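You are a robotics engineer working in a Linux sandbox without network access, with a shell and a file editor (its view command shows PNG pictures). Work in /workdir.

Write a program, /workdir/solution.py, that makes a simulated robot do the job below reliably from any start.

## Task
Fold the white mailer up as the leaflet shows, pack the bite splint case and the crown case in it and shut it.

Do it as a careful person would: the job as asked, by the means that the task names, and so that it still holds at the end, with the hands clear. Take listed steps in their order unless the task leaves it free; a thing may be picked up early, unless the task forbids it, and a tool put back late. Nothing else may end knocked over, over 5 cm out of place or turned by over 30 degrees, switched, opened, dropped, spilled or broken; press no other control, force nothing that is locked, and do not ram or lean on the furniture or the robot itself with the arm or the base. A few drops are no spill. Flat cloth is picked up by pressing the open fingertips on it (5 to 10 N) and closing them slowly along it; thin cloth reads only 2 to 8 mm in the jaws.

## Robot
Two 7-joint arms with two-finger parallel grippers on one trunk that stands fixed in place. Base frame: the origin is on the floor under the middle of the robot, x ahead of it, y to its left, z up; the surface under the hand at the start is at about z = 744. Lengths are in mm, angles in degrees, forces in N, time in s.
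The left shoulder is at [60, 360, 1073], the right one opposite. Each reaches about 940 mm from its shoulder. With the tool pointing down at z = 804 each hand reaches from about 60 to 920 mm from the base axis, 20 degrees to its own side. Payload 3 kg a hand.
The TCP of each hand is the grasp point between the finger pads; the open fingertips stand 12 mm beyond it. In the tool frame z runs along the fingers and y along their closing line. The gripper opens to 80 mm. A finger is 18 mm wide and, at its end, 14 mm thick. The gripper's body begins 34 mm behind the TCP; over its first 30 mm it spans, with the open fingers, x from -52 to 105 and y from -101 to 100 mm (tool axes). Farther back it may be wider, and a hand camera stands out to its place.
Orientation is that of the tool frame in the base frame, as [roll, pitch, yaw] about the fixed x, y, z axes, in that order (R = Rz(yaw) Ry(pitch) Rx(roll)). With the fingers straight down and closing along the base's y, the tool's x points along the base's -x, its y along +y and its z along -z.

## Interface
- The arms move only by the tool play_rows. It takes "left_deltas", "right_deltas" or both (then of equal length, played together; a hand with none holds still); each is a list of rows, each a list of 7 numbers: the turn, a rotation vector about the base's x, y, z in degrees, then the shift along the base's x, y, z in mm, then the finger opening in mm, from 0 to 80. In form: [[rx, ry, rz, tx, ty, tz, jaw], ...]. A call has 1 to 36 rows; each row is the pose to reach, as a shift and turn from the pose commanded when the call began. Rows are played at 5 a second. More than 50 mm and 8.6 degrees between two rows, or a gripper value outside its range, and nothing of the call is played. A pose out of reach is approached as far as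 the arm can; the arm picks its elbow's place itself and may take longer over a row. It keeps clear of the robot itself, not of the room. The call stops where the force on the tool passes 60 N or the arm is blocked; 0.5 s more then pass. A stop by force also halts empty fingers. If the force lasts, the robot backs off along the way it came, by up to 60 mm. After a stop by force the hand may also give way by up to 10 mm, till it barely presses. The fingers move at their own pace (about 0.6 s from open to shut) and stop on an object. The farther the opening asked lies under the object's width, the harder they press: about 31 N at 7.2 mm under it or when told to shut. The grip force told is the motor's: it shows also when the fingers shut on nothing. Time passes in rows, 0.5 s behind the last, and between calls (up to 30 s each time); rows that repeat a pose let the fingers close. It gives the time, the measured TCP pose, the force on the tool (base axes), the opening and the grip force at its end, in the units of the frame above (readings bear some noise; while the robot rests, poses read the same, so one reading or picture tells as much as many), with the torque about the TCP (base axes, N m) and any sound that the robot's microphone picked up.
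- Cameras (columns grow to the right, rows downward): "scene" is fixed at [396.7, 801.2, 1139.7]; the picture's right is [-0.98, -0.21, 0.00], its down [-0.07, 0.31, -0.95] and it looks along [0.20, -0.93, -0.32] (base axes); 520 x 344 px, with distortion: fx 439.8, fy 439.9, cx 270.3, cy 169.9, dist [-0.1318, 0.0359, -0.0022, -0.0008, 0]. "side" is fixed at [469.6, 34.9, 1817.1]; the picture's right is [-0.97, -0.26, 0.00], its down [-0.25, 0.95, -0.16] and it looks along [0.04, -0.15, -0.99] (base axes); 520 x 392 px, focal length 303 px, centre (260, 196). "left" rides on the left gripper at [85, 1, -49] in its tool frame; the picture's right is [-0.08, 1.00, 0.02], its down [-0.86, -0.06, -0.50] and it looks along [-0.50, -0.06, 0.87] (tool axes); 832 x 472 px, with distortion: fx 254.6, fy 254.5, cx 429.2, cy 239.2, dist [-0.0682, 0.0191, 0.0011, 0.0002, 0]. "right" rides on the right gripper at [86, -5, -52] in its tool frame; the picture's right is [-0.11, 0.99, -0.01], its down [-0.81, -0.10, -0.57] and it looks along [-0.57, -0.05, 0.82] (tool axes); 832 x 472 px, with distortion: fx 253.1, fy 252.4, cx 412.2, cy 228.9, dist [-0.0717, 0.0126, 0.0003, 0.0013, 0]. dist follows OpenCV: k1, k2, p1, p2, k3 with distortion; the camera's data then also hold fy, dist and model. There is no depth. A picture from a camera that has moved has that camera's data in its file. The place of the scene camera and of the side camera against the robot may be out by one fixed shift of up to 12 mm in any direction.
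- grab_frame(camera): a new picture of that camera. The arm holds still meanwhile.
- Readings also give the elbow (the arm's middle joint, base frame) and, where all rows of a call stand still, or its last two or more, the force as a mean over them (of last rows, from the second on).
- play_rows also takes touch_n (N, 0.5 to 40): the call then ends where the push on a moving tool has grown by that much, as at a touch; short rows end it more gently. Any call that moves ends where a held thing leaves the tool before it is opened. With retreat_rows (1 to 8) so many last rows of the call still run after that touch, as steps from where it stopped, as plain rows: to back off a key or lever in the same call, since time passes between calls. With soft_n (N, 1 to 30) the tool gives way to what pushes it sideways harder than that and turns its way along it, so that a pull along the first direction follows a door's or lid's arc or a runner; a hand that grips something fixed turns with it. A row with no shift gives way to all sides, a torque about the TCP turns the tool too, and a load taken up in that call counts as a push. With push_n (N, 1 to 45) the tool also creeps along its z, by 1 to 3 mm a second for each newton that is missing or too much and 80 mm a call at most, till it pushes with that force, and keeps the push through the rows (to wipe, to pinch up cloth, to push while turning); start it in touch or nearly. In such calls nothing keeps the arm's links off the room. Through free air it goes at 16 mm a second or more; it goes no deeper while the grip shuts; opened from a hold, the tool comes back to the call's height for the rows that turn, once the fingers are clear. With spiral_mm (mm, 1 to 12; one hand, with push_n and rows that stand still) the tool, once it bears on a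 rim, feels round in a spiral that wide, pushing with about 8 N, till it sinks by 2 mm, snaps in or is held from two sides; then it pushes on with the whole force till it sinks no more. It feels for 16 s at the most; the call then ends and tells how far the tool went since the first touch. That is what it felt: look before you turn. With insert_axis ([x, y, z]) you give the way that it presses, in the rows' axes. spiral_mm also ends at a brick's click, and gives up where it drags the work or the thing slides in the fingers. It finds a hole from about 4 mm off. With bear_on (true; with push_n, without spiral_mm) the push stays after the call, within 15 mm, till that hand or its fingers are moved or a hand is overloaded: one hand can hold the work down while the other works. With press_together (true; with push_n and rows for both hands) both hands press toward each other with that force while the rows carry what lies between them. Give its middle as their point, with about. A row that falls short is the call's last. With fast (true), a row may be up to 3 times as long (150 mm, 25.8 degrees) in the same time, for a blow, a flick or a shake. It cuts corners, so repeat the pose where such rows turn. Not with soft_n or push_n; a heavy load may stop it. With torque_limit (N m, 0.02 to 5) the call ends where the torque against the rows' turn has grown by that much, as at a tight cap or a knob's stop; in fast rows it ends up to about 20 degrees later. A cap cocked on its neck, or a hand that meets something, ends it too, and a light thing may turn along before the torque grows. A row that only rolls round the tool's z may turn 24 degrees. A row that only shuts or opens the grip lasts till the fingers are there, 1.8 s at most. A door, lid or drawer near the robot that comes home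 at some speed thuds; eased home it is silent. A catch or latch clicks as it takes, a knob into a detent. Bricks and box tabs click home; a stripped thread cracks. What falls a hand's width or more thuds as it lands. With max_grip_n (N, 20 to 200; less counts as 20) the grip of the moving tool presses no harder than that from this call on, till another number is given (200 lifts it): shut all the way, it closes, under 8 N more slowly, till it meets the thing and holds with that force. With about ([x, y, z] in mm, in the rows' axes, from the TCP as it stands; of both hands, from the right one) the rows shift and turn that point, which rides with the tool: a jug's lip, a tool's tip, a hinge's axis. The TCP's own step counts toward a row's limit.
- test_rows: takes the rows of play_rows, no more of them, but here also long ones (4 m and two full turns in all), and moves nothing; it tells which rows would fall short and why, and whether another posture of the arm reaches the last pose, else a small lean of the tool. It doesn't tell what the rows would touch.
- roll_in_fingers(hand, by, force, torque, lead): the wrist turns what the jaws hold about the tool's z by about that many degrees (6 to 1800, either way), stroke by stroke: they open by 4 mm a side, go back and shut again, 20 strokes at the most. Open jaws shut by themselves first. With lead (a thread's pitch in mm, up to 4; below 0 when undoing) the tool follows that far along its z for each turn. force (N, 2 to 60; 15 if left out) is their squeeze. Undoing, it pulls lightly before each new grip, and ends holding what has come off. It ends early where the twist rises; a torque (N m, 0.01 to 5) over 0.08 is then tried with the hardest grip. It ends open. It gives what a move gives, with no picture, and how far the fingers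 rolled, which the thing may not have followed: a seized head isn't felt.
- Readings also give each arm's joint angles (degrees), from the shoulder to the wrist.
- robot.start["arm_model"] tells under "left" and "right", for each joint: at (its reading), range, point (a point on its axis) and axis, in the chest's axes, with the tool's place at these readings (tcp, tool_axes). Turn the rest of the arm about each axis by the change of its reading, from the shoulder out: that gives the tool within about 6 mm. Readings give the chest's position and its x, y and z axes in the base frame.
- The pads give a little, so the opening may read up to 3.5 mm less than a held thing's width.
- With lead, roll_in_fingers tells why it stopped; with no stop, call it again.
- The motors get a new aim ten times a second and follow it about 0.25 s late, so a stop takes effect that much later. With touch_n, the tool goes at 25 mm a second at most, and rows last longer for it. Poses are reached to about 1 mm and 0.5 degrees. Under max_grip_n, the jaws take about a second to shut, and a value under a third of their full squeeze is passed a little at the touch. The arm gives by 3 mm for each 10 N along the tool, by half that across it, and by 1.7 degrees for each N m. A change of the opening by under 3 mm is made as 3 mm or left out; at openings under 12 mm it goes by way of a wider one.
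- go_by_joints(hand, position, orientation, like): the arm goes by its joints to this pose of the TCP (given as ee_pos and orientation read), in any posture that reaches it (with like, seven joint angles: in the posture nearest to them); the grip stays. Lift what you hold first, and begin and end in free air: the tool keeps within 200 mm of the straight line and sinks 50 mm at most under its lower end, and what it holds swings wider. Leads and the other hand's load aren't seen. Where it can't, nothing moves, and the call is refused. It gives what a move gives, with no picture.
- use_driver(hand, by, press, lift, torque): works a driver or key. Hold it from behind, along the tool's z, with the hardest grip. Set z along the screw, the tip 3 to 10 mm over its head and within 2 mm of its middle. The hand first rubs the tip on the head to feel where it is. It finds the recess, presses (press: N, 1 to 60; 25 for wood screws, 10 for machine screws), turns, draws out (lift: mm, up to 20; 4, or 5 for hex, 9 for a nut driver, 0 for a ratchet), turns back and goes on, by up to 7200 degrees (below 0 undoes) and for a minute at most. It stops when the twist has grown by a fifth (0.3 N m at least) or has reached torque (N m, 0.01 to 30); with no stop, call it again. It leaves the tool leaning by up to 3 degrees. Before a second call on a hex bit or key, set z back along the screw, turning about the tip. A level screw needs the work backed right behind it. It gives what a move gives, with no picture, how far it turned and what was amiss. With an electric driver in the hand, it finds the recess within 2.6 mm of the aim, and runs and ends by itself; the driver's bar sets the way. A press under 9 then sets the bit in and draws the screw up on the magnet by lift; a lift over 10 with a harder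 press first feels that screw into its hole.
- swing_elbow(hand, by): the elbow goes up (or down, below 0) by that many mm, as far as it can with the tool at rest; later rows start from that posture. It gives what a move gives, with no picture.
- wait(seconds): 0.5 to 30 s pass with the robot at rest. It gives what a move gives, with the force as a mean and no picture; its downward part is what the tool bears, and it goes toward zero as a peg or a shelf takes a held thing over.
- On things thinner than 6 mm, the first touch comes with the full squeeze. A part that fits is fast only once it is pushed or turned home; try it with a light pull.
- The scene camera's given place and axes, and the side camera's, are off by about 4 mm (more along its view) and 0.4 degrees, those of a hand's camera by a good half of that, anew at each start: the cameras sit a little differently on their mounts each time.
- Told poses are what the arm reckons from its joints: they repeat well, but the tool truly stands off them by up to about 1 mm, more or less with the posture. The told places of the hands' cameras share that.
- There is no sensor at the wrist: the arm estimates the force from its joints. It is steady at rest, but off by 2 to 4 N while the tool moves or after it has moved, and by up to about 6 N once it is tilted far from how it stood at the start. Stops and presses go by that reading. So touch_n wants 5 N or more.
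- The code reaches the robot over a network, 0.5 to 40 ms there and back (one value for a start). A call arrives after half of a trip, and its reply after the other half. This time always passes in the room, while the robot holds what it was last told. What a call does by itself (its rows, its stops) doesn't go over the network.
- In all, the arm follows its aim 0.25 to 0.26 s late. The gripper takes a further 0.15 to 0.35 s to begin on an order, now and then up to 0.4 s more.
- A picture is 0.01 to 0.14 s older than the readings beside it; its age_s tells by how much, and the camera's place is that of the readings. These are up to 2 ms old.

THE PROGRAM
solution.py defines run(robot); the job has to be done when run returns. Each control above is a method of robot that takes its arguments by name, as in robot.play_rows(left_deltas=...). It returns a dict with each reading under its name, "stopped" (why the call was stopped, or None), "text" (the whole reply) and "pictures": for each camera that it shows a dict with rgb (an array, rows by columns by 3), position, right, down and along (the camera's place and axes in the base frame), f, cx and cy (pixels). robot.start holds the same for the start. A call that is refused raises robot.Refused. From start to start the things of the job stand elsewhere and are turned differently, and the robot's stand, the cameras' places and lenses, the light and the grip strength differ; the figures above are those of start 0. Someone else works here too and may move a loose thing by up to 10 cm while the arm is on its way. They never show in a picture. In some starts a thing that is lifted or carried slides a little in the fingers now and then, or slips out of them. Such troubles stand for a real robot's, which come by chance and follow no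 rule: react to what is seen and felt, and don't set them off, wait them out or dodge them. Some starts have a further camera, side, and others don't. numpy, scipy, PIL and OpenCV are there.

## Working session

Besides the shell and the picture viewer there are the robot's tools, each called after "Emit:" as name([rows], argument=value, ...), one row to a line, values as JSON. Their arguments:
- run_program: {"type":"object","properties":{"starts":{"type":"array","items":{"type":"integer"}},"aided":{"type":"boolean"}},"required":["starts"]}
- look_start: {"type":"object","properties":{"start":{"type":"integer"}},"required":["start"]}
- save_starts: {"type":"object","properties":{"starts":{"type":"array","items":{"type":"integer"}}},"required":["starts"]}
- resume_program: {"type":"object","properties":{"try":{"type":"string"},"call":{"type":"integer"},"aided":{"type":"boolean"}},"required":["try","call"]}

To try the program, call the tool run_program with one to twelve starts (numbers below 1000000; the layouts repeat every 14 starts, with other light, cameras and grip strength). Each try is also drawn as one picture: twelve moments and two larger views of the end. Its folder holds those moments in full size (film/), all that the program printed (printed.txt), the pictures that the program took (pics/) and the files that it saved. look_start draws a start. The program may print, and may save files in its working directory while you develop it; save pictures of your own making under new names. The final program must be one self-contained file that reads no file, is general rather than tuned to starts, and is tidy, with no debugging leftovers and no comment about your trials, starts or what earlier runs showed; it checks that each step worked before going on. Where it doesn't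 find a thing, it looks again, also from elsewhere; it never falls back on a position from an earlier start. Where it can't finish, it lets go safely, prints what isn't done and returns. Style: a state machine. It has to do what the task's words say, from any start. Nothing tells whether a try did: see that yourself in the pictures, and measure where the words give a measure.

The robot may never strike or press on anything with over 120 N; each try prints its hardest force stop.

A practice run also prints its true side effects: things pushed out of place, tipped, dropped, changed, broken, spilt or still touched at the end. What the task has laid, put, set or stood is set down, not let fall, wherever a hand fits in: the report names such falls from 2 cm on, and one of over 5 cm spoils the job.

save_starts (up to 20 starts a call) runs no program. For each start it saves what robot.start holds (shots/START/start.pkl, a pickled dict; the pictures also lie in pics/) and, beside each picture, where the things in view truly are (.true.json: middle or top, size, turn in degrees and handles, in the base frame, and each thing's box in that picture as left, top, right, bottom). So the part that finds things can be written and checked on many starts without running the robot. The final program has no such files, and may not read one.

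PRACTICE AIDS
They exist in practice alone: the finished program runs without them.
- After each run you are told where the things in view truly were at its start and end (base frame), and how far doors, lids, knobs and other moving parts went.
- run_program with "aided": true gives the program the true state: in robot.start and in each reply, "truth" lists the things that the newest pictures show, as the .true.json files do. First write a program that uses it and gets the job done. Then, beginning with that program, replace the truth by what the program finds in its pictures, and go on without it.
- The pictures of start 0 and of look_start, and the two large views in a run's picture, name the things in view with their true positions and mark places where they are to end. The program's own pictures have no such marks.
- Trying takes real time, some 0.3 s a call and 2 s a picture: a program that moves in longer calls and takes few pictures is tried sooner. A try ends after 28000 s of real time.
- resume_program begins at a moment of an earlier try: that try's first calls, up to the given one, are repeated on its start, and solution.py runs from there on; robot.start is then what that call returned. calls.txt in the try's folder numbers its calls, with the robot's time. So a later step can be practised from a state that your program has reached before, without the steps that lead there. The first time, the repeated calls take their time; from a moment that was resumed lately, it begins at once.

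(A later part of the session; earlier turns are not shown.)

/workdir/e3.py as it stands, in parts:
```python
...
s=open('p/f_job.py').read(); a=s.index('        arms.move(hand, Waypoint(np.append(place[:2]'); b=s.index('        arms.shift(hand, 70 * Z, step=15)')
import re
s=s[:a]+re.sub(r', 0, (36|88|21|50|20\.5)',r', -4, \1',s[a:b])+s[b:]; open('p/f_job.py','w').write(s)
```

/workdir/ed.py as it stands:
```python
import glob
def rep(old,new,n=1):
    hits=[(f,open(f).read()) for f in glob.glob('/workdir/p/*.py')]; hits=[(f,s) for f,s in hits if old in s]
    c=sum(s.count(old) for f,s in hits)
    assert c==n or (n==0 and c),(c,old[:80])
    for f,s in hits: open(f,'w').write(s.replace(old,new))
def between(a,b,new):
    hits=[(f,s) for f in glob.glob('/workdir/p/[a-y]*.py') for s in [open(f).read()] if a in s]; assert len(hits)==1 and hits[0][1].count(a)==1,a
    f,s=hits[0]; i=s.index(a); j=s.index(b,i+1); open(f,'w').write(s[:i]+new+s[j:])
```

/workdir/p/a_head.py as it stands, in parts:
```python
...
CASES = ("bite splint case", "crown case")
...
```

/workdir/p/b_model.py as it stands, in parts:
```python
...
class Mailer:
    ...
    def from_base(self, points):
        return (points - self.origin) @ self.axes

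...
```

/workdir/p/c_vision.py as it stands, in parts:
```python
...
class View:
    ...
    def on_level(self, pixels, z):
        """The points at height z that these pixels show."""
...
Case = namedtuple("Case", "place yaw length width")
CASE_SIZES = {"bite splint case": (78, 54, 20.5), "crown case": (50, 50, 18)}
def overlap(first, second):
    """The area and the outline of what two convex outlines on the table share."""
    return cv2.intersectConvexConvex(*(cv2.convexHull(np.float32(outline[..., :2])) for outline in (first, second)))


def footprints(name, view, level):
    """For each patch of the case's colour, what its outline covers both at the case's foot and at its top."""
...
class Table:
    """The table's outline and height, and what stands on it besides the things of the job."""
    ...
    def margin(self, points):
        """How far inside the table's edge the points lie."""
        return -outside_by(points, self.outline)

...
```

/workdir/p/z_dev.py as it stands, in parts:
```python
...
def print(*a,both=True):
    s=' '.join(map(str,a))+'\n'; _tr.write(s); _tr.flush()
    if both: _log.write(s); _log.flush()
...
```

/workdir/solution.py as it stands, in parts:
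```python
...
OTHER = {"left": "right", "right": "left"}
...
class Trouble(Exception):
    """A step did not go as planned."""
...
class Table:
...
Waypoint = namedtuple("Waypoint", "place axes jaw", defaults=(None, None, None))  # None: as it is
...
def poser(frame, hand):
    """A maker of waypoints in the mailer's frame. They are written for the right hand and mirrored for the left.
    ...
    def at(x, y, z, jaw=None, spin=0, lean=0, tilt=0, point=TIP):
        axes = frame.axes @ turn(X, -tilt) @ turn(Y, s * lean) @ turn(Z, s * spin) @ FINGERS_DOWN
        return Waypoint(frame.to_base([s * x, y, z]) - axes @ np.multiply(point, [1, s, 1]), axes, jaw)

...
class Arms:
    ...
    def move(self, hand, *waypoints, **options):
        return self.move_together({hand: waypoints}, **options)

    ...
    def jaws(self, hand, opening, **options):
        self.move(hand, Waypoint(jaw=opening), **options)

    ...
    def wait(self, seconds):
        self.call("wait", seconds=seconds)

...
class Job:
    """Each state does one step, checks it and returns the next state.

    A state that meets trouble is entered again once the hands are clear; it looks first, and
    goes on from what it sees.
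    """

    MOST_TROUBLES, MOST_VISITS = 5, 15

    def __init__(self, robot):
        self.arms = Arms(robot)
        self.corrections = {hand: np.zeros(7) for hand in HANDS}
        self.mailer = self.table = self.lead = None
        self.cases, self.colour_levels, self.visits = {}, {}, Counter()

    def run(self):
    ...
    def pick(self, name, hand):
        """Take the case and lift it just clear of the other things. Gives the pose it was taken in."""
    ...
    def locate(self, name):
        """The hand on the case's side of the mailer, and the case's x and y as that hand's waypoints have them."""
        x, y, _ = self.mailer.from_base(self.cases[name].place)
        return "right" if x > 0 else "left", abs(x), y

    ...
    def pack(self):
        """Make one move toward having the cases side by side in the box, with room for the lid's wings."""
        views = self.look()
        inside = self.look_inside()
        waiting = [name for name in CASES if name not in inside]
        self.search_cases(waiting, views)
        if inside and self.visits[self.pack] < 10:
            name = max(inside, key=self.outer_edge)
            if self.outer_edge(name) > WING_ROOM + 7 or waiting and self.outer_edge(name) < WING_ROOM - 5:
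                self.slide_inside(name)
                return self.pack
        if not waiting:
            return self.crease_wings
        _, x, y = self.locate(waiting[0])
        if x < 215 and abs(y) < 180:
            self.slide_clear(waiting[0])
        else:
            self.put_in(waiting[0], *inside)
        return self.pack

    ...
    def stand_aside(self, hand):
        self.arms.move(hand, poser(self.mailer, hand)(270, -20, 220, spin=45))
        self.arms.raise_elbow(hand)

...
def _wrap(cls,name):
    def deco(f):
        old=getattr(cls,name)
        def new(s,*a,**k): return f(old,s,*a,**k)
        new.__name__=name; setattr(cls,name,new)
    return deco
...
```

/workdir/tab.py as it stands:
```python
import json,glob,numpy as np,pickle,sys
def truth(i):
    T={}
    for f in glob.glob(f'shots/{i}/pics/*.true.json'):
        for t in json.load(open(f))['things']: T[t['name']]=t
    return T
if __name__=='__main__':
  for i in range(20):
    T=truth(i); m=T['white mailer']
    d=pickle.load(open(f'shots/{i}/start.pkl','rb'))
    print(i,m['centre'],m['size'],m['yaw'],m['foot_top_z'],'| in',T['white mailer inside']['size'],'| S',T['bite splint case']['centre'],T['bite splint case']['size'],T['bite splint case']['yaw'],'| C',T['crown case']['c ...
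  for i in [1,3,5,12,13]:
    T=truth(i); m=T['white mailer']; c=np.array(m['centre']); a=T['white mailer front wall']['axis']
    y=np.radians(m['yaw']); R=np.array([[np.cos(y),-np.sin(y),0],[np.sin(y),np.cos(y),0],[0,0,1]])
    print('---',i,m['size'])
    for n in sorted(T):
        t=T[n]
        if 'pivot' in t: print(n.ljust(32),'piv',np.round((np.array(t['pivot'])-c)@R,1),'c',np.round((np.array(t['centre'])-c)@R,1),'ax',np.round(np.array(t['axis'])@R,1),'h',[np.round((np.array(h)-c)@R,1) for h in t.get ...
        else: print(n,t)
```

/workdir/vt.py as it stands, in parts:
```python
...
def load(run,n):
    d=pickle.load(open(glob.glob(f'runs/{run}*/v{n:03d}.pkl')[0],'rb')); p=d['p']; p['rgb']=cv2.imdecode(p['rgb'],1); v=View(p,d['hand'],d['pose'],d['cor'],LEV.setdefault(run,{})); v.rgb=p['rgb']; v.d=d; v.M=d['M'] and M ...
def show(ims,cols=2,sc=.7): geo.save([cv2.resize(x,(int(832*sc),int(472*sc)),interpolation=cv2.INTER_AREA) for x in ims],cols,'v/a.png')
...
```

Emit:
resume_program(try="081_start63", call=321, aided=true)

```text
start 63: the program ran to its end; ended at 1109 s after 181 calls; force stops 1, the hardest at 60 N; side effects: none; picture: runs/082_start63/film.png
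truly, at the start (base frame, mm): white mailer middle [638.0, 131.0, 732.0], turned -154.0 degrees; bite splint case middle [610.0, -256.0, 740.0], turned -21.0 degrees; white mailer inside top [640.0, 127.0, 733.0], turned -154.0 degrees; crown case middle [468.0, 306.0, 739.0], turned 71.0 degrees; white mailer right front ear middle [501.0, 159.0, 732.0], turned to -0.0 degrees (shut 90.0, open 0.0); white mailer front wall middle [599.0, 209.0, 732.0], turned to 0.0 degrees (shut 90.0, open 0.0); white mailer right outer wall middle [530.0, 77.0, 732.0], turned to -0.0 degrees (shut 90.0, open 0.0); white mailer right wall top middle [499.0, 62.0, 732.0], turned to -0.0 degrees (shut 90.0, open 0.0); white mailer right inner wall middle [468.0, 47.0, 732.0], turned to 0.0 degrees (shut 90.0, open 0.0); white mailer left front ear middle [698.0, 257.0, 732.0], turned to -0.0 degrees (shut 90.0, open 0.0); white mailer right lid wing middle [626.0, -71.0, 732.0], turned to 0.0 degrees (shut 90.0, open 0.0); white mailer tuck flap middle [752.0, -100.0, 732.0], turned to -0.0 degrees (shut 90.0, open 0.0); white mailer right back ear middle [578.0, 4.0, 732.0], turned to 0.0 degrees (shut 90.0, open 0.0); white mailer left outer wall middle [745.0, 184.0, 732.0], turned to -0.0 degrees (shut 90.0, open 0.0); white mailer back wall middle [677.0, 52.0, 732.0], turned to -0.0 degrees (shut 90.0, open 0.0); white mailer lid middle [715.0, -26.0, 732.0], turned to -0.0 degrees (shut 90.0, open 0.0)
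truly, at the end (base frame, mm): white mailer middle [573.0, 4.0, 732.0], turned -91.0 degrees; white mailer inside top [577.0, 4.0, 733.0], turned -91.0 degrees; crown case middle [572.0, 30.0, 742.0], turned 88.0 degrees; white mailer right wall top middle [571.0, -81.0, 795.0], turned to 90.8 degrees (shut 90.0, open 0.0); white mailer left wall top middle [575.0, 89.0, 795.0], turned to 89.8 degrees (shut 90.0, open 0.0); white mailer right front ear middle [539.0, -80.0, 762.0], turned to 89.9 degrees (shut 90.0, open 0.0); white mailer left front ear middle [543.0, 90.0, 762.0], turned to 89.5 degrees (shut 90.0, open 0.0); white mailer right outer wall middle [571.0, -85.0, 764.0], turned to 89.6 degrees (shut 90.0, open 0.0); white mailer left outer wall middle [575.0, 92.0, 764.0], turned to 89.6 degrees (shut 90.0, open 0.0); white mailer left lid wing middle [576.0, 79.0, 769.0], turned to 94.3 degrees (shut 90.0, open 0.0); white mailer right lid wing middle [572.0, -71.0, 769.0], turned to 96.2 degrees (shut 90.0, open 0.0); white mailer right inner wall middle [571.0, -78.0, 764.0], turned to 88.6 degrees (shut 90.0, open 0.0); white mailer left inner wall middle [575.0, 85.0, 764.0], turned to 89.6 degrees (shut 90.0, open 0.0); white mailer right back ear middle [602.0, -82.0, 762.0], turned to 90.0 degrees (shut 90.0, open 0.0); white mailer left back ear middle [606.0, 88.0, 762.0], turned to 89.5 degrees (shut 90.0, open 0.0); white mailer lid middle [574.0, 4.0, 792.0], turned to 91.5 degrees (shut 90.0, open 0.0)
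truly, parts that move: white mailer right front ear turns from 90 (shut) to 0 (open) degrees: -0 at the start, -0 to 158.9 on the way, 89.9 at the end; white mailer front wall turns from 90 (shut) to 0 (open) degrees: 0 at the start, 0 to 92.4 on the way, 89.4 at the end; white mailer right outer wall turns from 90 (shut) to 0 (open) degrees: -0 at the start, -0.7 to 90.4 on the way, 89.6 at the end; white mailer right wall top turns from 90 (shut) to 0 (open) degrees: -0 at the start, -0.4 to 91.8 on the way, 90.8 at the end; white mailer right inner wall turns from 90 (shut) to 0 (open) degrees: 0 at the start, 0 to 136.7 on the way, 88.6 at the end; white mailer left front ear turns from 90 (shut) to 0 (open) degrees: -0 at the start, -0 to 159.6 on the way, 89.5 at the end; white mailer right lid wing turns from 90 (shut) to 0 (open) degrees: 0 at the start, 0 to 163.5 on the way, 96.2 at the end; white mailer tuck flap turns from 90 (shut) to 0 (open) degrees: -0 at the start, -0 to 113.5 on the way, 88.1 at the end
```

```bash
cd /workdir && d=$(ls -d runs/* | tail -1); echo $d; cat $d/log.txt | cut -c1-170
```

```text
runs/082_start63
== pack call 321 t736
  look 324 moved 2.2,0.4 0.2 L 1715 @0.3,-0.3,-0.2 y-0.2 
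  packed bite  at 81.9,15.0 true 68.3,-2.7,28.3 tilt 90 y-5 1.9,-42.2
== pack call 344 t778
  look 347 moved 0.6,1.3 -0.9 L 1690 @0.7,0.4,-0.2 y-0.2 
  packed bite  at 51.6,-0.4 true 49.7,-2.7,12.3 tilt 180 y-1 -9.6,-6.0
== pack call 367 t822
  look 370 moved 0.3,1.3 -1.1 L 1670 @0.4,0.1,-0.2 y-0.1 
  packed bite  at 34.2,-0.3 true 33.4,-2.4,12.3 tilt 180 y2 -8.9,-6.4
== pack call 394 t858
  look 397 moved -0.1,0.0 0.0 L 1730 @0.5,0.1,-0.2 y-0.1 
  packed bite  at 34.8,-0.2 true 33.6,-2.4,12.3 tilt 180 y1 -8.9,-6.8
  packed crown at -27.1,-0.8 true -25.4,-2.3,11.3 tilt 0 y-2 -3.1,-3.5
== crease_wings call 404 t870
  look 407 moved 0.1,-0.1 -0.1 L 1515 @0.4,0.2,-0.2 y-0.1 
== crease_wings call 424 t919
  look 427 moved -0.5,1.4 -0.1 L 1590 @0.9,-0.2,-0.2 y0.0 Lw=94
  measure left wing 75.0 94.5
== crease_wings call 444 t968
  look 447 moved 0.4,2.3 0.1 L 1665 @0.4,0.5,-0.2 y-0.1 Lw=94 Rw=97
  measure left wing 75.0 94.4
  measure right wing 75.0 96.9
== crease_tuck_flap call 447 t971
  look 450 moved 0.1,-0.1 0.0 L 1815 @0.4,0.6,-0.2 y-0.1 Lw=94 Rw=97
== shut call 469 t1027
  look 472 moved -1.3,1.1 -0.4 L 1800 @0.7,-0.5,-0.2 y0.3 tuck=48 Lw=94 Rw=97
  look 478 moved 0.0,-0.5 0.1 L 885 @0.6,0.0,-0.2 y0.2 tuck=48 Lw=94 Rw=97 Rt=92
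== inspect call 495 t1097
  look 499 moved 0.4,0.5 -0.2 L 1705 @0.2,0.5,-0.2 y0.4 lid=92 Lw=94 Rw=96
  shape lid shut [249, 1227, 529, 1298, 1870, 2605, 2992, 2637] Lw=94 Rw=96
Done: the mailer is folded, holds both cases and is shut.
END t1109 Lw=94 Rw=96 bite  34,-3,12 y-1 crown -26,-1,11 y-1
```

```bash
cd /workdir && cat vt.py; sed -n 1,75p p/c_vision.py; ls runs/082_start63/v*.pkl | head -8
```

```text
import pickle,time,sys,glob
exec(''.join(open(f).read() for f in sorted(glob.glob('p/[a-f]_*.py'))))
from tab import truth
np.set_printoptions(precision=1,suppress=True,linewidth=200)
def startviews(i):
    d=pickle.load(open(f'shots/{i}/start.pkl','rb')); cor={h:np.zeros(7) for h in HANDS}
    V=[View(d['pictures'][h],h,(np.array(d[h+'_ee_pos']),Rotation.from_euler('xyz',d[h+'_orientation'],degrees=True).as_matrix()),cor,{}) for h in HANDS]
    for v in V: v.rgb=np.asarray(d['pictures'][v.hand]['rgb'])
    return V
import geo; LEV={}
def load(run,n):
    d=pickle.load(open(glob.glob(f'runs/{run}*/v{n:03d}.pkl')[0],'rb')); p=d['p']; p['rgb']=cv2.imdecode(p['rgb'],1); v=View(p,d['hand'],d['pose'],d['cor'],LEV.setdefault(run,{})); v.rgb=p['rgb']; v.d=d; v.M=d['M'] and Mailer(*d['M']); return v
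def show(ims,cols=2,sc=.7): geo.save([cv2.resize(x,(int(832*sc),int(472*sc)),interpolation=cv2.INTER_AREA) for x in ims],cols,'v/a.png')
def trueM(v):
    T=v.d['truth']; m=T['white mailer']; A=dict(v.M.angles)
    for k in PANELS:
        n='white mailer '+k.replace('wing','lid wing')
        if n in v.d['fresh']: A[k]=T[n]['now']
    return Mailer(np.array(m['centre'],float)-[0,0,1.5],m['yaw'],A)
def draw(v,M,panels=None,z=2,box=None,reach=6):
    c=v.project(M.to_base([0,0,50])); im=cv2.resize(v.rgb,None,fx=z,fy=z,interpolation=cv2.INTER_CUBIC)
    P=lambda q: tuple(np.int32((q+.5)*z).tolist())
    for pn,(*_,co) in PANELS.items():
        for q in v.project(M.to_base(M.rims([pn],6))): cv2.circle(im,P(q),1,(0,0,255),-1)
    if panels:
        for q in match_edges(M,v,panels,reach)[1]: cv2.circle(im,P(q),2,(255,0,0),-1)
    x0=int(np.clip(c[0]*z-416,0,832*z-832)); y0=int(np.clip(c[1]*z-236,0,472*z-472)); return im[y0:y0+472,x0:x0+832]
# ---------------------------------------------------------------- seeing

TABLE_ABOUT = 744
LENS_SPREAD = np.array([2.5, 2.5, 2.5, 0.25, 0.25, 0.25, 0.5])  # shift, turn, edge blur in pixels


class View:
    """One picture of a hand camera.

    Colours are judged against the wood and the greys in it, which are told apart as in that
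    camera's first picture.
    """

    def __init__(self, picture, hand, tool_pose, corrections, levels):
        self.hand, self.corrections = hand, corrections
        self.place = np.array(picture["position"], float)
        self.axes = np.array([picture[k] for k in ("right", "down", "along")], float)
        self.focal = np.array([picture["f"], picture.get("fy", picture["f"])], float)
        self.centre = np.array([picture["cx"], picture["cy"]], float)
        self.distortion = np.array(picture.get("dist", np.zeros(5)), float)
        tcp, tool_axes = tool_pose
        self.finger_side = np.cross(tcp + tool_axes @ [11, 0, 15] - self.place, tool_axes[:, 1])

        red, green, blue = cv2.split(np.log(cv2.GaussianBlur(np.float32(picture["rgb"]), (0, 0), 0.7) + 6))
        self.light, warmth = np.exp(green) + np.exp(blue), red - blue
        redness = red - green + 0.3 * warmth
        coldest, warmest = np.percentile(warmth, [10, 90])
        grey, wood, wood_redness = levels.get(hand, (coldest, max(warmest, coldest + 0.5), 0.5))
        for _ in range(4):
            warm = warmth > (grey + wood) / 2
            if 0.05 < warm.mean() < 0.95:
                grey, wood, wood_redness = np.median(warmth[~warm]), np.median(warmth[warm]), np.median(redness[warm])
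        levels.setdefault(hand, (grey, wood, wood_redness))
        self.warmth = (warmth - grey) / np.float32(wood - grey)  # 0 on card, 1 on wood
        self.wood = np.clip(self.warmth * 2.5 - 0.6, 0, 1)
        self.colours = {"bite splint case": redness - wood_redness > 0.22,
                        "crown case": warmth - grey < -0.3}

    def project(self, points, correction=None):
        correction = self.corrections[self.hand] if correction is None else correction
        seen = ((points - self.place) @ self.axes.T - correction[:3]) @ turn(correction[3:6], 1)
        x, y = (seen[..., k] / np.maximum(seen[..., 2], 1) for k in (0, 1))
        k1, k2, p1, p2, k3 = self.distortion
        r2 = np.minimum(x * x + y * y, 9)
        radial = 1 + r2 * (k1 + r2 * (k2 + r2 * k3)) + 2 * (p1 * y + p2 * x)
        return np.stack([x * radial + p2 * r2, y * radial + p1 * r2], axis=-1) * self.focal + self.centre

    def on_level(self, pixels, z):
        """The points at height z that these pixels show."""
        correction = self.corrections[self.hand]
        ideal = cv2.undistortPoints(((pixels - self.centre) / self.focal).reshape(-1, 1, 2),
                                    np.eye(3), self.distortion).reshape(-1, 2)
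        rays = np.column_stack([ideal, np.ones(len(ideal))]) @ turn(correction[3:6], -1) @ self.axes
        place = self.place + correction[:3] @ self.axes
        return place + rays * (z - place[2]) / np.minimum(rays[:, 2:], -0.05)

    @staticmethod
    def read(image, pixels):
        """The image's values at these pixels; nan outside it."""
        return ndimage.map_coordinates(image, [pixels[..., 1], pixels[..., 0]], order=1, cval=np.nan)

    def cover(self, mailer, panels):
        """An image that is 1 where these panels show."""
        image = np.zeros(self.wood.shape, np.float32)
        for panel in panels:
            corners = np.vstack([mailer.folded(panel, PANELS[panel][3], z) for z in (0, CARD)])
            pixels = self.project(mailer.to_base(corners)).clip(-1e4, 1e4)
            cv2.fillConvexPoly(image, cv2.convexHull(np.int32(pixels.round())), 1)
        return image

    def misfit(self, mailer, table):
        """How much of the table on both sides of the mailer shows, or is hidden, against expectation."""
        points = mailer.to_base(grid(np.arange(-330, 331, 3), np.arange(-60, 91, 3), 0))
        hidden = self.read(self.cover(mailer, PANELS), self.project(points))
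        return np.nansum(np.abs(hidden - (self.read(self.warmth, self.project(points)) < 0.65)) * (table.margin(points) > 5))
runs/082_start63/v323.pkl
runs/082_start63/v324.pkl
runs/082_start63/v327.pkl
runs/082_start63/v329.pkl
runs/082_start63/v346.pkl
runs/082_start63/v347.pkl
runs/082_start63/v350.pkl
runs/082_start63/v352.pkl
```

```bash
cd /workdir && cat > /tmp/t.py <<'E'
from vt import *
ims=[]
load('082',323);load('082',324)
for n in (327,329,350,352):
    v=load('082',n); im=v.rgb.copy()
    cv2.drawContours(im,cv2.findContours(np.uint8(v.colours['bite splint case']),cv2.RETR_LIST,cv2.CHAIN_APPROX_NONE)[0],-1,(0,255,0),1)
    ims.append(im)
    print(n,v.M.from_base(v.place))
    for f in footprints('bite splint case',v,v.M.origin[2]+3):
        q=v.M.from_base(np.c_[f[:,0],np.zeros(len(f))]); print('   ',q.min(0)[:2],q.max(0)[:2])
show(ims)
E
python /tmp/t.py
```

```text
327 [-42.7 -96.4 196.5]
    [ 74.7 -25.1] [103.2  54.1]
329 [ 47.6 -97.  196.6]
    [ 61.3 -22.8] [84.4 54. ]
350 [-43.1 -95.9 196.1]
    [ 29.1 -32.6] [74.4 32.2]
352 [ 47.  -96.5 196.1]
    [ 24.3 -32.3] [75. 32.]
```

View /workdir/v/a.png

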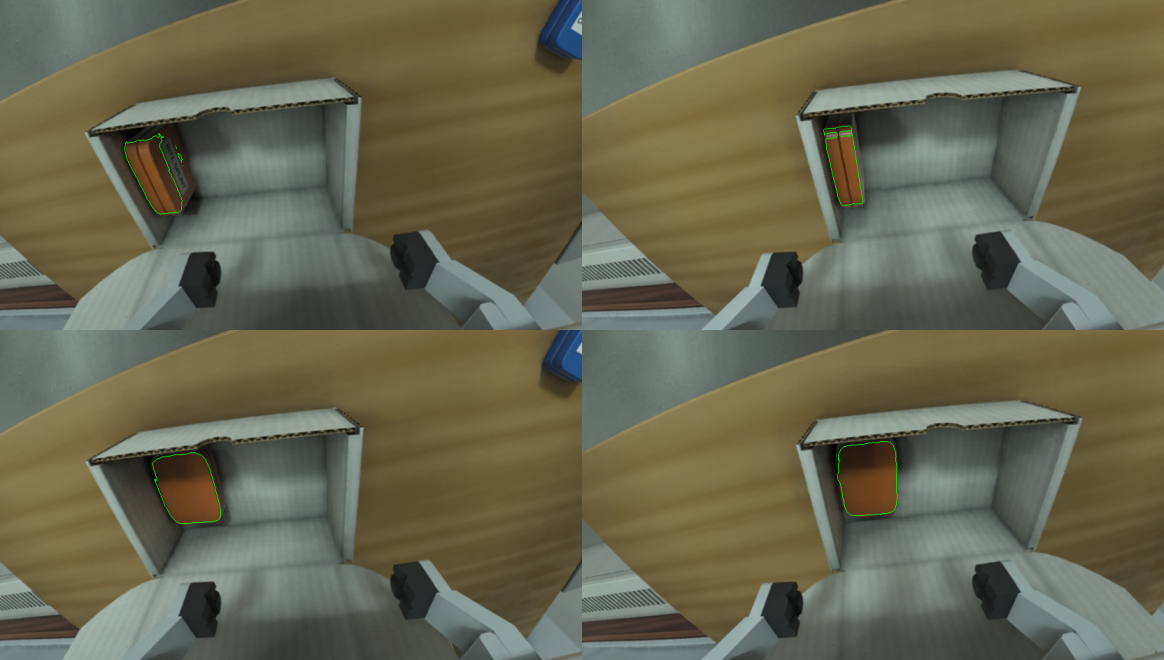

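```bash
cd /workdir && cat > /tmp/e.py <<'E'
from ed import *
between('def footprints(name, view, level):','class Table:','''def outlines(name, view):
    """The convex outlines of the picture's patches that have the case's colour."""
    patches = cv2.morphologyEx(np.uint8(view.colours[name]), cv2.MORPH_OPEN, np.ones((3, 3), np.uint8))
    patches = cv2.morphologyEx(patches, cv2.MORPH_CLOSE, np.ones((15, 15), np.uint8))
    contours = cv2.findContours(patches, cv2.RETR_EXTERNAL, cv2.CHAIN_APPROX_SIMPLE)[0]
    return [cv2.convexHull(contour)[:, 0] for contour in contours if cv2.contourArea(contour) > 100]


def case_on(footprint, table):
    middle, sides, yaw = cv2.minAreaRect(footprint)
    return Case(np.array([*middle, table.height]), yaw + 90 * (sides[0] < sides[1]), max(sides), min(sides))


def find_case(name, views, table):
    """The patch of the case's colour on the table that has most nearly the case's size, or None."""
    length, width, height = CASE_SIZES[name]
    found = []
    for view in views:
        for outline in outlines(name, view):
            # A block's footprint is what its outline covers both at its foot and at its top.
            area, footprint = overlap(*(view.on_level(outline, table.height + z) for z in (0, height)))
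            if area < 500:
                continue
            case = case_on(footprint, table)
            misfit = np.abs(np.log([case.length / length, case.width / width])).sum()
            if misfit < 0.6 and table.margin(case.place) > -10:
                found.append((misfit + np.linalg.norm(case.place - view.place) / 1000, case))
    return min(found, key=lambda item: item[0])[1] if found else None


def find_packed(name, views, table, mailer):
    """The case in the box, whichever face it rests on, or None. Its top is as high as two views agree on it."""
    found = []
    for top, *pair in product(table.height + np.arange(18, 92, 2), *(outlines(name, view) for view in views)):
        area, footprint = overlap(*(view.on_level(outline, top) for view, outline in zip(views, pair)))
        if area < 500:
            continue
        case = case_on(footprint, table)
        if (np.abs(mailer.from_base(case.place)[:2]) < [90, 57]).all():
            found.append((area / (views[0].place[2] - top) ** 2, case))
    return max(found, key=lambda item: item[0])[1] if found else None


''')
E
python /tmp/e.py; cat > /tmp/t.py <<'E'
from vt import *
import os
load('082',323);load('082',324)
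ns=sorted(int(f[-7:-4]) for f in glob.glob('runs/082*/v*.pkl'))
for a,b in zip(ns,ns[1:]):
    if b-a==2:
        V=[load('082',a),load('082',b)]; v=V[0]
        if abs(v.M.from_base(v.place)[2]-196)>6: continue
        T=Table.__new__(Table); T.height=v.M.origin[2]
        for name in CASES:
            t=time.time(); c=find_packed(name,V,T,v.M); tr=v.d['truth'][name]
            print(a,name,c and (v.M.from_base(c.place)[:2],round(c.length,1),round(c.width,1)),v.M.from_base(np.array(tr['centre'])),tr['size'],round(time.time()-t,2))
E
python /tmp/t.py; cat add2.py; echo; cat add1.py
```

```text
327 bite splint case (array([68.6, -3. ]), 73.5, 21.2) [68.3 -2.7 28.3] [74.0, 51.0, 20.0] 0.01
327 crown case None [-303.6  -91.2    8.3] [48.0, 48.0, 18.0] 0.0
350 bite splint case (array([49.9, -1.8]), 72.9, 51.6) [49.7 -2.7 12.3] [74.0, 51.0, 20.0] 0.0
350 crown case None [-302.6  -97.5    8.3] [48.0, 48.0, 18.0] 0.0
373 bite splint case (array([33.2, -2.1]), 73.5, 50.2) [33.4 -2.4 12.3] [74.0, 51.0, 20.0] 0.0
373 crown case None [-301.  -104.6    8.3] [48.0, 48.0, 18.0] 0.0
400 bite splint case (array([33.2, -1.9]), 73.6, 50.8) [33.6 -2.4 12.3] [74.0, 51.0, 20.0] 0.0
400 crown case (array([-25.5,  -2.2]), 52.0, 50.4) [-25.4  -2.3  11.3] [48.0, 48.0, 18.0] 0.0
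def rep(s,h,tag):
    T=D['truth']; o,t,i=[T[f'white mailer {h} {p}']['now'] for p in SIDE_FLAP]
    a=np.radians(np.cumsum([o,t,i])); L=np.array([63,6.9,63])
    print(tag,'w',s.arms.width(h),'g',s.arms.reading[h+'_finger_force'],'F',_f(s.arms.force(h)@s.mailer.axes,0),'o,t,i',o,t,i,'xb %.2f zb %.2f'%(88.3+L@np.cos(a),1.5+L@np.sin(a)),'T',_f(np.array(s.arms.reading[h+'_torque'])@s.mailer.axes,2),'tip',_f(s.mailer.from_base(s.arms.tip(h))),'z',_f(np.degrees(s.arms.pose(h)[1][:,2]@s.mailer.axes)[:2]),'clicks',s.arms.clicks)
    if s.arms.clicks: raise _Stop
def test(s):
    h=HAND; A=s.arms; A.take_over(h,loaded=True); A.told[h]=A.told[h]._replace(jaw=A.width(h)); A.bearing={OTHER[h]:30}
    at=poser(s.mailer,h)
    def st(j,f,n=11,**k): A.move(h,Waypoint(jaw=j),*[STAY]*n,push_n=f,**k); rep(s,h,f'{j},{f}')
    A.move(h, at(86, -4, 26, 0), *[STAY] * 20, step=9); rep(s,h,'sq')
    A.jaws(h,15); A.jaws(h,11.2)
    BODY(s,h,A,at,st)
Job.test=test
HAND='right'
def BODY(s,h,A,at,st):
    st(11.2,10); st(11.2,30); st(11.2,36)
    st(15,6); st(9,6); st(9,25); st(9,38); st(15,38); st(15,42); st(15,45)
    for k in range(5):
        A.shift(h,-0.8*Z); A.wait(1); rep(s,h,'down')

def rep(s,h,tag):
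    T=D['truth']; o,t,i=[T[f'white mailer {h} {p}']['now'] for p in SIDE_FLAP]
    a=np.radians(np.cumsum([o,t,i])); L=np.array([63,6.9,63])
    print(tag,'w',s.arms.width(h),'g',s.arms.reading[h+'_finger_force'],'F',_f(s.arms.force(h)@s.mailer.axes,0),'o,t,i',o,t,i,'xb %.2f zb %.2f'%(88.3+L@np.cos(a),1.5+L@np.sin(a)),'T',_f(np.array(s.arms.reading[h+'_torque'])@s.mailer.axes,2),'tip',_f(s.mailer.from_base(s.arms.tip(h))),'z',_f(np.degrees(s.arms.pose(h)[1][:,2]@s.mailer.axes)[:2]),'clicks',s.arms.clicks)
    if s.arms.clicks: raise _Stop
def test(s):
    h=HAND; A=s.arms; A.take_over(h,loaded=True); A.told[h]=A.told[h]._replace(jaw=A.width(h)); A.bearing={OTHER[h]:30}
    at=poser(s.mailer,h)
    def st(j,f,n=11,**k): A.move(h,Waypoint(jaw=j),*[STAY]*n,push_n=f,**k); rep(s,h,f'{j},{f}')
    A.move(h, at(86, -4, 26, 0), *[STAY] * 20, step=9); rep(s,h,'sq')
    A.jaws(h,15); A.jaws(h,11.2)
    BODY(s,h,A,at,st)
Job.test=test
```

```bash
cd /workdir && cat > addD0.py <<'E'
@_wrap(Job,'put_in')
def _(old,s,name,neighbour=None):
    if not DROPS[name]: return old(s,name,neighbour)
    X0=DROPS[name].pop(0)
    arms,(hand,x,y)=s.arms,s.locate(name); at=poser(s.mailer,hand)
    s.stand_aside(OTHER[hand]); arms.move(hand,at(270,0,250,spin=45)); s.pick(name,hand)
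    arms.move(hand, Waypoint(np.append(at(max(x, 265), y, 0).place[:2], arms.told[hand].place[2])),at(265,-4,36),at(200,-4,36),at(150,-4,88),at(X0,-4,87))
    arms.carrying=None; arms.jaws(hand,80); arms.wait(1); arms.jaws(hand,0)
    raise Trouble(f'practice drop at {X0}')
E
(cat addD0.py; echo "DROPS={'bite splint case':[108,95,85],'crown case':[108,95,78]}") > addD.py; ./mk resume=081_start63:291 add=addD.py stop=crease_wings; sed -i 's/MOST_TROUBLES, MOST_VISITS = 5, 15/MOST_TROUBLES, MOST_VISITS = 15, 30/; s/self.visits\[self.pack\] < 10/self.visits[self.pack] < 25/' solution.py
```

```text
(no output)
```

Emit:
resume_program(try="081_start63", call=291, aided=true)

```text
start 63: the program ran to its end; ended at 1258 s after 374 calls; force stops 1, the hardest at 60 N; side effects: crown case was dropped, not set down; crown case was let fall 6 cm into its place; picture: runs/083_start63/film.png
truly, at the start (base frame, mm): white mailer middle [638.0, 131.0, 732.0], turned -154.0 degrees; bite splint case middle [610.0, -256.0, 740.0], turned -21.0 degrees; white mailer inside top [640.0, 127.0, 733.0], turned -154.0 degrees; crown case middle [468.0, 306.0, 739.0], turned 71.0 degrees; white mailer right front ear middle [501.0, 159.0, 732.0], turned to -0.0 degrees (shut 90.0, open 0.0); white mailer front wall middle [599.0, 209.0, 732.0], turned to 0.0 degrees (shut 90.0, open 0.0); white mailer right outer wall middle [530.0, 77.0, 732.0], turned to -0.0 degrees (shut 90.0, open 0.0); white mailer right wall top middle [499.0, 62.0, 732.0], turned to -0.0 degrees (shut 90.0, open 0.0); white mailer right inner wall middle [468.0, 47.0, 732.0], turned to 0.0 degrees (shut 90.0, open 0.0); white mailer left front ear middle [698.0, 257.0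, 732.0], turned to -0.0 degrees (shut 90.0, open 0.0); white mailer right lid wing middle [626.0, -71.0, 732.0], turned to 0.0 degrees (shut 90.0, open 0.0); white mailer tuck flap middle [752.0, -100.0, 732.0], turned to -0.0 degrees (shut 90.0, open 0.0); white mailer right back ear middle [578.0, 4.0, 732.0], turned to 0.0 degrees (shut 90.0, open 0.0); white mailer left outer wall middle [745.0, 184.0, 732.0], turned to -0.0 degrees (shut 90.0, open 0.0); white mailer back wall middle [677.0, 52.0, 732.0], turned to -0.0 degrees (shut 90.0, open 0.0); white mailer lid middle [715.0, -26.0, 732.0], turned to -0.0 degrees (shut 90.0, open 0.0)
truly, at the end (base frame, mm): white mailer middle [568.0, 3.0, 732.0], turned -92.0 degrees; bite splint case middle [551.0, -34.0, 743.0], turned -4.0 degrees; white mailer inside top [572.0, 3.0, 733.0], turned -92.0 degrees; crown case middle [567.0, 34.0, 742.0], turned -91.0 degrees; white mailer right lid wing middle [623.0, -100.0, 850.0], turned to 0.1 degrees (shut 90.0, open 0.0); white mailer left lid wing middle [631.0, 100.0, 850.0], turned to -0.1 degrees (shut 90.0, open 0.0); white mailer right wall top middle [565.0, -82.0, 795.0], turned to 89.4 degrees (shut 90.0, open 0.0); white mailer left wall top middle [572.0, 88.0, 795.0], turned to 90.2 degrees (shut 90.0, open 0.0); white mailer left outer wall middle [572.0, 91.0, 764.0], turned to 89.6 degrees (shut 90.0, open 0.0); white mailer right outer wall middle [565.0, -86.0, 764.0], turned to 89.6 degrees (shut 90.0, open 0.0); white mailer right front ear middle [533.0, -81.0, 762.0], turned to 89.5 degrees (shut 90.0, open 0.0); white mailer left front ear middle [540.0, 89.0, 762.0], turned to 89.5 degrees (shut 90.0, open 0.0); white mailer right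 inner wall middle [565.0, -79.0, 764.0], turned to 89.9 degrees (shut 90.0, open 0.0); white mailer left inner wall middle [572.0, 84.0, 764.0], turned to 89.1 degrees (shut 90.0, open 0.0); white mailer left back ear middle [603.0, 86.0, 762.0], turned to 89.5 degrees (shut 90.0, open 0.0); white mailer right back ear middle [596.0, -84.0, 762.0], turned to 89.5 degrees (shut 90.0, open 0.0)
truly, parts that move: white mailer right front ear turns from 90 (shut) to 0 (open) degrees: -0 at the start, -0 to 158.9 on the way, 89.5 at the end; white mailer front wall turns from 90 (shut) to 0 (open) degrees: 0 at the start, 0 to 92.4 on the way, 89.5 at the end; white mailer right outer wall turns from 90 (shut) to 0 (open) degrees: -0 at the start, -0.7 to 90.4 on the way, 89.6 at the end; white mailer right wall top turns from 90 (shut) to 0 (open) degrees: -0 at the start, -0.4 to 90.4 on the way, 89.4 at the end; white mailer right inner wall turns from 90 (shut) to 0 (open) degrees: 0 at the start, 0 to 136.7 on the way, 89.9 at the end; white mailer left front ear turns from 90 (shut) to 0 (open) degrees: -0 at the start, -0 to 159.6 on the way, 89.5 at the end; white mailer right lid wing turns from 90 (shut) to 0 (open) degrees: 0 at the start, 0 to 0.1 on the way, 0.1 at the end; white mailer tuck flap turns from 90 (shut) to 0 (open) degrees: -0 at the start, -0 to -0 on the way, -0 at the end
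```

```bash
cd /workdir && d=$(ls -d runs/* | tail -1); echo $d; cat $d/log.txt | cut -c1-170
```

```text
runs/083_start63
== pack call 291 t696
  look 294 moved -6.7,-2.3 -0.3 L 1715 @0.6,-0.1,-0.2 y0.1 
  case bite  err 2.2,6.9 y-7 1.2,-4.7
  case crown None
pack: practice drop at 108
== pack call 332 t748
  look 335 moved 0.4,-0.1 0.1 L 1560 @0.2,-0.1,-0.2 y-0.0 
  not packed bite  true 122.0,-8.2,25.3 tilt 90
  case bite  err 6.6,6.2 y-1 11.6,-18.1
== pack call 349 t780
  look 352 moved -0.3,-0.0 -0.0 L 1590 @0.5,-0.1,-0.2 y0.0 
  not packed bite  true 123.3,-10.2,9.3 tilt 180
== pack call 366 t814
  look 369 moved 0.2,0.0 -0.0 L 1700 @0.3,-0.1,-0.2 y0.0 
pack: practice drop at 95
== pack call 401 t857
  look 404 moved -0.8,0.2 0.0 L 1715 @0.1,-0.2,-0.2 y0.0 
pack: practice drop at 85
== pack call 436 t903
  look 439 moved 0.1,-0.3 -0.0 L 1675 @0.0,0.1,-0.2 y0.0 
  packed bite  at 85.5,-3.1 true 85.0,-2.4,75.3 tilt 179 y-1 10.8,2.2
== pack call 459 t945
  look 462 moved 0.3,1.3 -0.9 L 1715 @0.7,-0.2,-0.2 y-0.1 
  packed bite  at 11.0,-11.1 true 11.7,-16.3,12.3 tilt 0 y0 -9.7,0.1
== pack call 482 t988
  look 485 moved 1.2,0.8 -1.5 L 1720 @0.6,-0.0,-0.2 y0.4 
  packed bite  at 28.9,-9.2 true 30.0,-15.3,12.3 tilt 0 y0 -11.5,-0.1
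== pack call 505 t1030
  look 508 moved 2.1,1.2 -1.1 L 1715 @0.5,-0.1,-0.2 y0.5 
  packed bite  at 36.7,-9.3 true 38.2,-15.5,12.3 tilt 0 y0 -11.3,-0.4
pack: practice drop at 108
== pack call 539 t1076
  look 542 moved 0.0,0.1 -0.0 L 1615 @0.4,-0.2,-0.2 y0.5 
  packed bite  at 37.0,-9.2 true 38.2,-15.6,12.3 tilt 0 y1 -11.5,-0.7
  not packed crown true -110.6,-24.2,24.3 tilt 90
  case crown None
  case crown None
  case crown err 2.2,-13.7 y1 0.9,-6.0
== pack call 568 t1118
  look 571 moved -0.2,-0.0 -0.0 L 1650 @0.6,-0.2,-0.2 y0.6 
  packed bite  at 37.4,-9.2 true 38.3,-15.5,12.3 tilt 0 y1 -11.5,-0.4
  not packed crown true -123.5,-23.8,8.3 tilt 180
== pack call 585 t1153
  look 590 moved 0.3,-0.0 0.1 L 1725 @0.3,-0.2,-0.2 y0.5 
  packed bite  at 36.9,-9.5 true 38.0,-15.5,12.3 tilt 0 y0 -11.3,-0.5
pack: practice drop at 95
== pack call 621 t1199
  look 624 moved 0.1,-0.0 0.0 L 1770 @0.2,-0.1,-0.2 y0.5 
  packed bite  at 36.8,-9.1 true 37.9,-15.5,12.3 tilt 0 y1 -11.8,-0.4
pack: practice drop at 78
== pack call 655 t1246
  look 658 moved -0.1,-0.1 -0.1 L 1700 @0.2,0.0,-0.2 y0.5 
  packed bite  at 36.7,-8.9 true 37.9,-15.3,12.3 tilt 0 y1 -11.7,-0.2
  packed crown at -31.7,-3.6 true -30.7,-2.3,11.3 tilt 0 y-0 4.7,1.4
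== crease_wings call 665 t1258
END t1258  bite  38,-15,12 y-1 crown -31,-2,11 y2
```

```bash
cd /workdir && grep -H "passed its limit" runs/08[01]*/trace.txt runs/078*/trace.txt | grep -v slide | sed -E 's/trace.txt:  NOTE//; s/the force on the tool passed its limit//; s/;.*//' | cut -c1-120; sed -n '/def raise_back_wall/,/def roll_over/p' p/f_job.py
```

```text
runs/081_start63/ 265 roll_over:1170 stopped in row 9 (left hand):  at 60 N (the readings are from after the stop)
runs/081_start65/ 248 press_tabs_home:1195 stopped in row 1 (right hand):  at 63 N (the readings are from after the stop
runs/081_start66/ 269 roll_over:1170 stopped in row 9 (right hand):  at 60 N (the readings are from after the stop)
runs/081_start67/ 267 roll_over:1170 stopped in row 9 (right hand):  at 60 N (the readings are from after the stop)
runs/081_start69/ 287 roll_over:1170 stopped in row 9 (right hand):  at 60 N (the readings are from after the stop)
runs/081_start72/ 270 roll_over:1170 stopped in row 9 (left hand):  at 60 N (the readings are from after the stop)
runs/078_start56/ 263 roll_over:1164 stopped in row 9 (right hand):  at 60 N (the readings are from after the stop)
runs/078_start58/ 275 roll_over:1164 stopped in row 9 (left hand):  at 60 N (the readings are from after the stop)
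runs/078_start60/ 276 roll_over:1164 stopped in row 9 (left hand):  at 60 N (the readings are from after the stop)
    def raise_back_wall(self):
        """Stand the back wall up; then the other gripper's body, laid across two ears, holds both walls upright."""
        arms, hand, helper = self.arms, self.lead, OTHER[self.lead]
        self.mailer = self.mailer.bent("front wall", SPRUNG)
        self.crank(hand, "back wall", 38, -10)
        self.look([helper])
        at = poser(self.mailer, helper)
        arms.move(helper, at(140, -42, 140, 0, lean=-3), at(140, -42, 70, lean=-3))
        arms.move(helper, at(140, -42, 34, lean=-3), step=12)
        arms.move(helper, *[at(140, y, z, lean=-3) for y, z in ((-42, 23), (-30, 20), (-19, 15), (-10, 10), (-3, 5))],
                  at(140, -3, CARD, lean=2.5), step=2)
        arms.bear_on(helper, 42)
        self.let_ear_go(hand)
        self.mailer.angles.update(UPRIGHT)
        return self.roll_first_side

    def roll_first_side(self):
        hand, helper = self.lead, OTHER[self.lead]
        self.roll_side(hand)
        self.arms.ease_off(helper)
        self.arms.shift(helper, self.mailer.axes @ [0, -10, 50])
        return self.roll_second_side

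    def roll_second_side(self):
        arms, hand, helper = self.arms, OTHER[self.lead], self.lead
        self.look_at_side(hand, HANDS)
        at = poser(self.mailer, helper)
        arms.move(helper, at(100, -20, 110, 0, spin=45, lean=12))
        arms.move(helper, at(85, -15, 85, spin=45, lean=12), step=12)
        arms.move(helper, at(85, -15, 68, spin=45, lean=12), step=3)
        arms.bear_on(helper, 25)
        self.roll_side(hand)
        arms.ease_off(helper)
        arms.shift(helper, self.mailer.axes @ [0, -10, 50])
        return self.pack

    def look_at_side(self, hand, hands):
        """Find the mailer, and whether this side's flap is flat, has sprung half open or is rolled up."""
        panels = tuple(f"{hand} {panel}" for panel in SIDE_FLAP)
        views = self.look(hands, doubtful=panels)
        return self.likeliest(views, panels, FLAP_SHAPES), views

    def roll_side(self, hand):
        """While the other hand holds the mailer down, roll a side flap over the ears until its tabs click."""
        for attempts_left in range(4, -1, -1):
            shape, views = self.look_at_side(hand, [hand])
            if shape == "rolled":
                return
            if min(crease_angle(self.mailer, views, wall, range(30, 93, 4)) for wall in ("front wall", "back wall")) < 65:
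                raise Trouble("the front and back walls are not upright")
            if not attempts_left:
                raise Trouble(f"the tabs of the {hand} wall do not stay home")
            try:
                if shape == "flat":
                    self.lift_side_flap(hand)
                self.roll_over(hand, shape)
                self.press_tabs_home(hand)
            except Trouble as trouble:
                print(f"rolling the {hand} wall: {trouble}")
                self.withdraw([hand])

    def lift_side_flap(self, hand):
        """Bend the flap's end up by the friction of a finger pressed to its edge, so that a finger fits under it."""
        arms, at = self.arms, poser(self.mailer, hand)

        def at_edge(angle, along, up=0.0):
            c, s = cos_sin(angle)
            top_c, top_s = cos_sin(np.interp(angle, [0, 15, 50], [0, 7, 12]))
            return at(151.3 + 6.9 * top_c + along * c + 1.5 * s, -4, 1.5 + 6.9 * top_s + along * s - 1.5 * c + up, 0,
                      lean=0.2 * angle, point=(0, 14, 12))

        arms.move(hand, at_edge(0, 80, up=130), at_edge(0, 72, up=70))
        arms.move(hand, at_edge(0, 72, up=15), step=12)
        arms.move(hand, at_edge(0, 70, up=-0.8), at_edge(0, 55.5, up=-0.8), step=3)
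        arms.move(hand, *[at_edge(angle, 55.5) for angle in LIFT])
        arms.wait(5)
        arms.move(hand, at_edge(50, 68), at_edge(30, 72), at_edge(30, 80, up=25), step=5)

    def roll_over(self, hand, shape):
```

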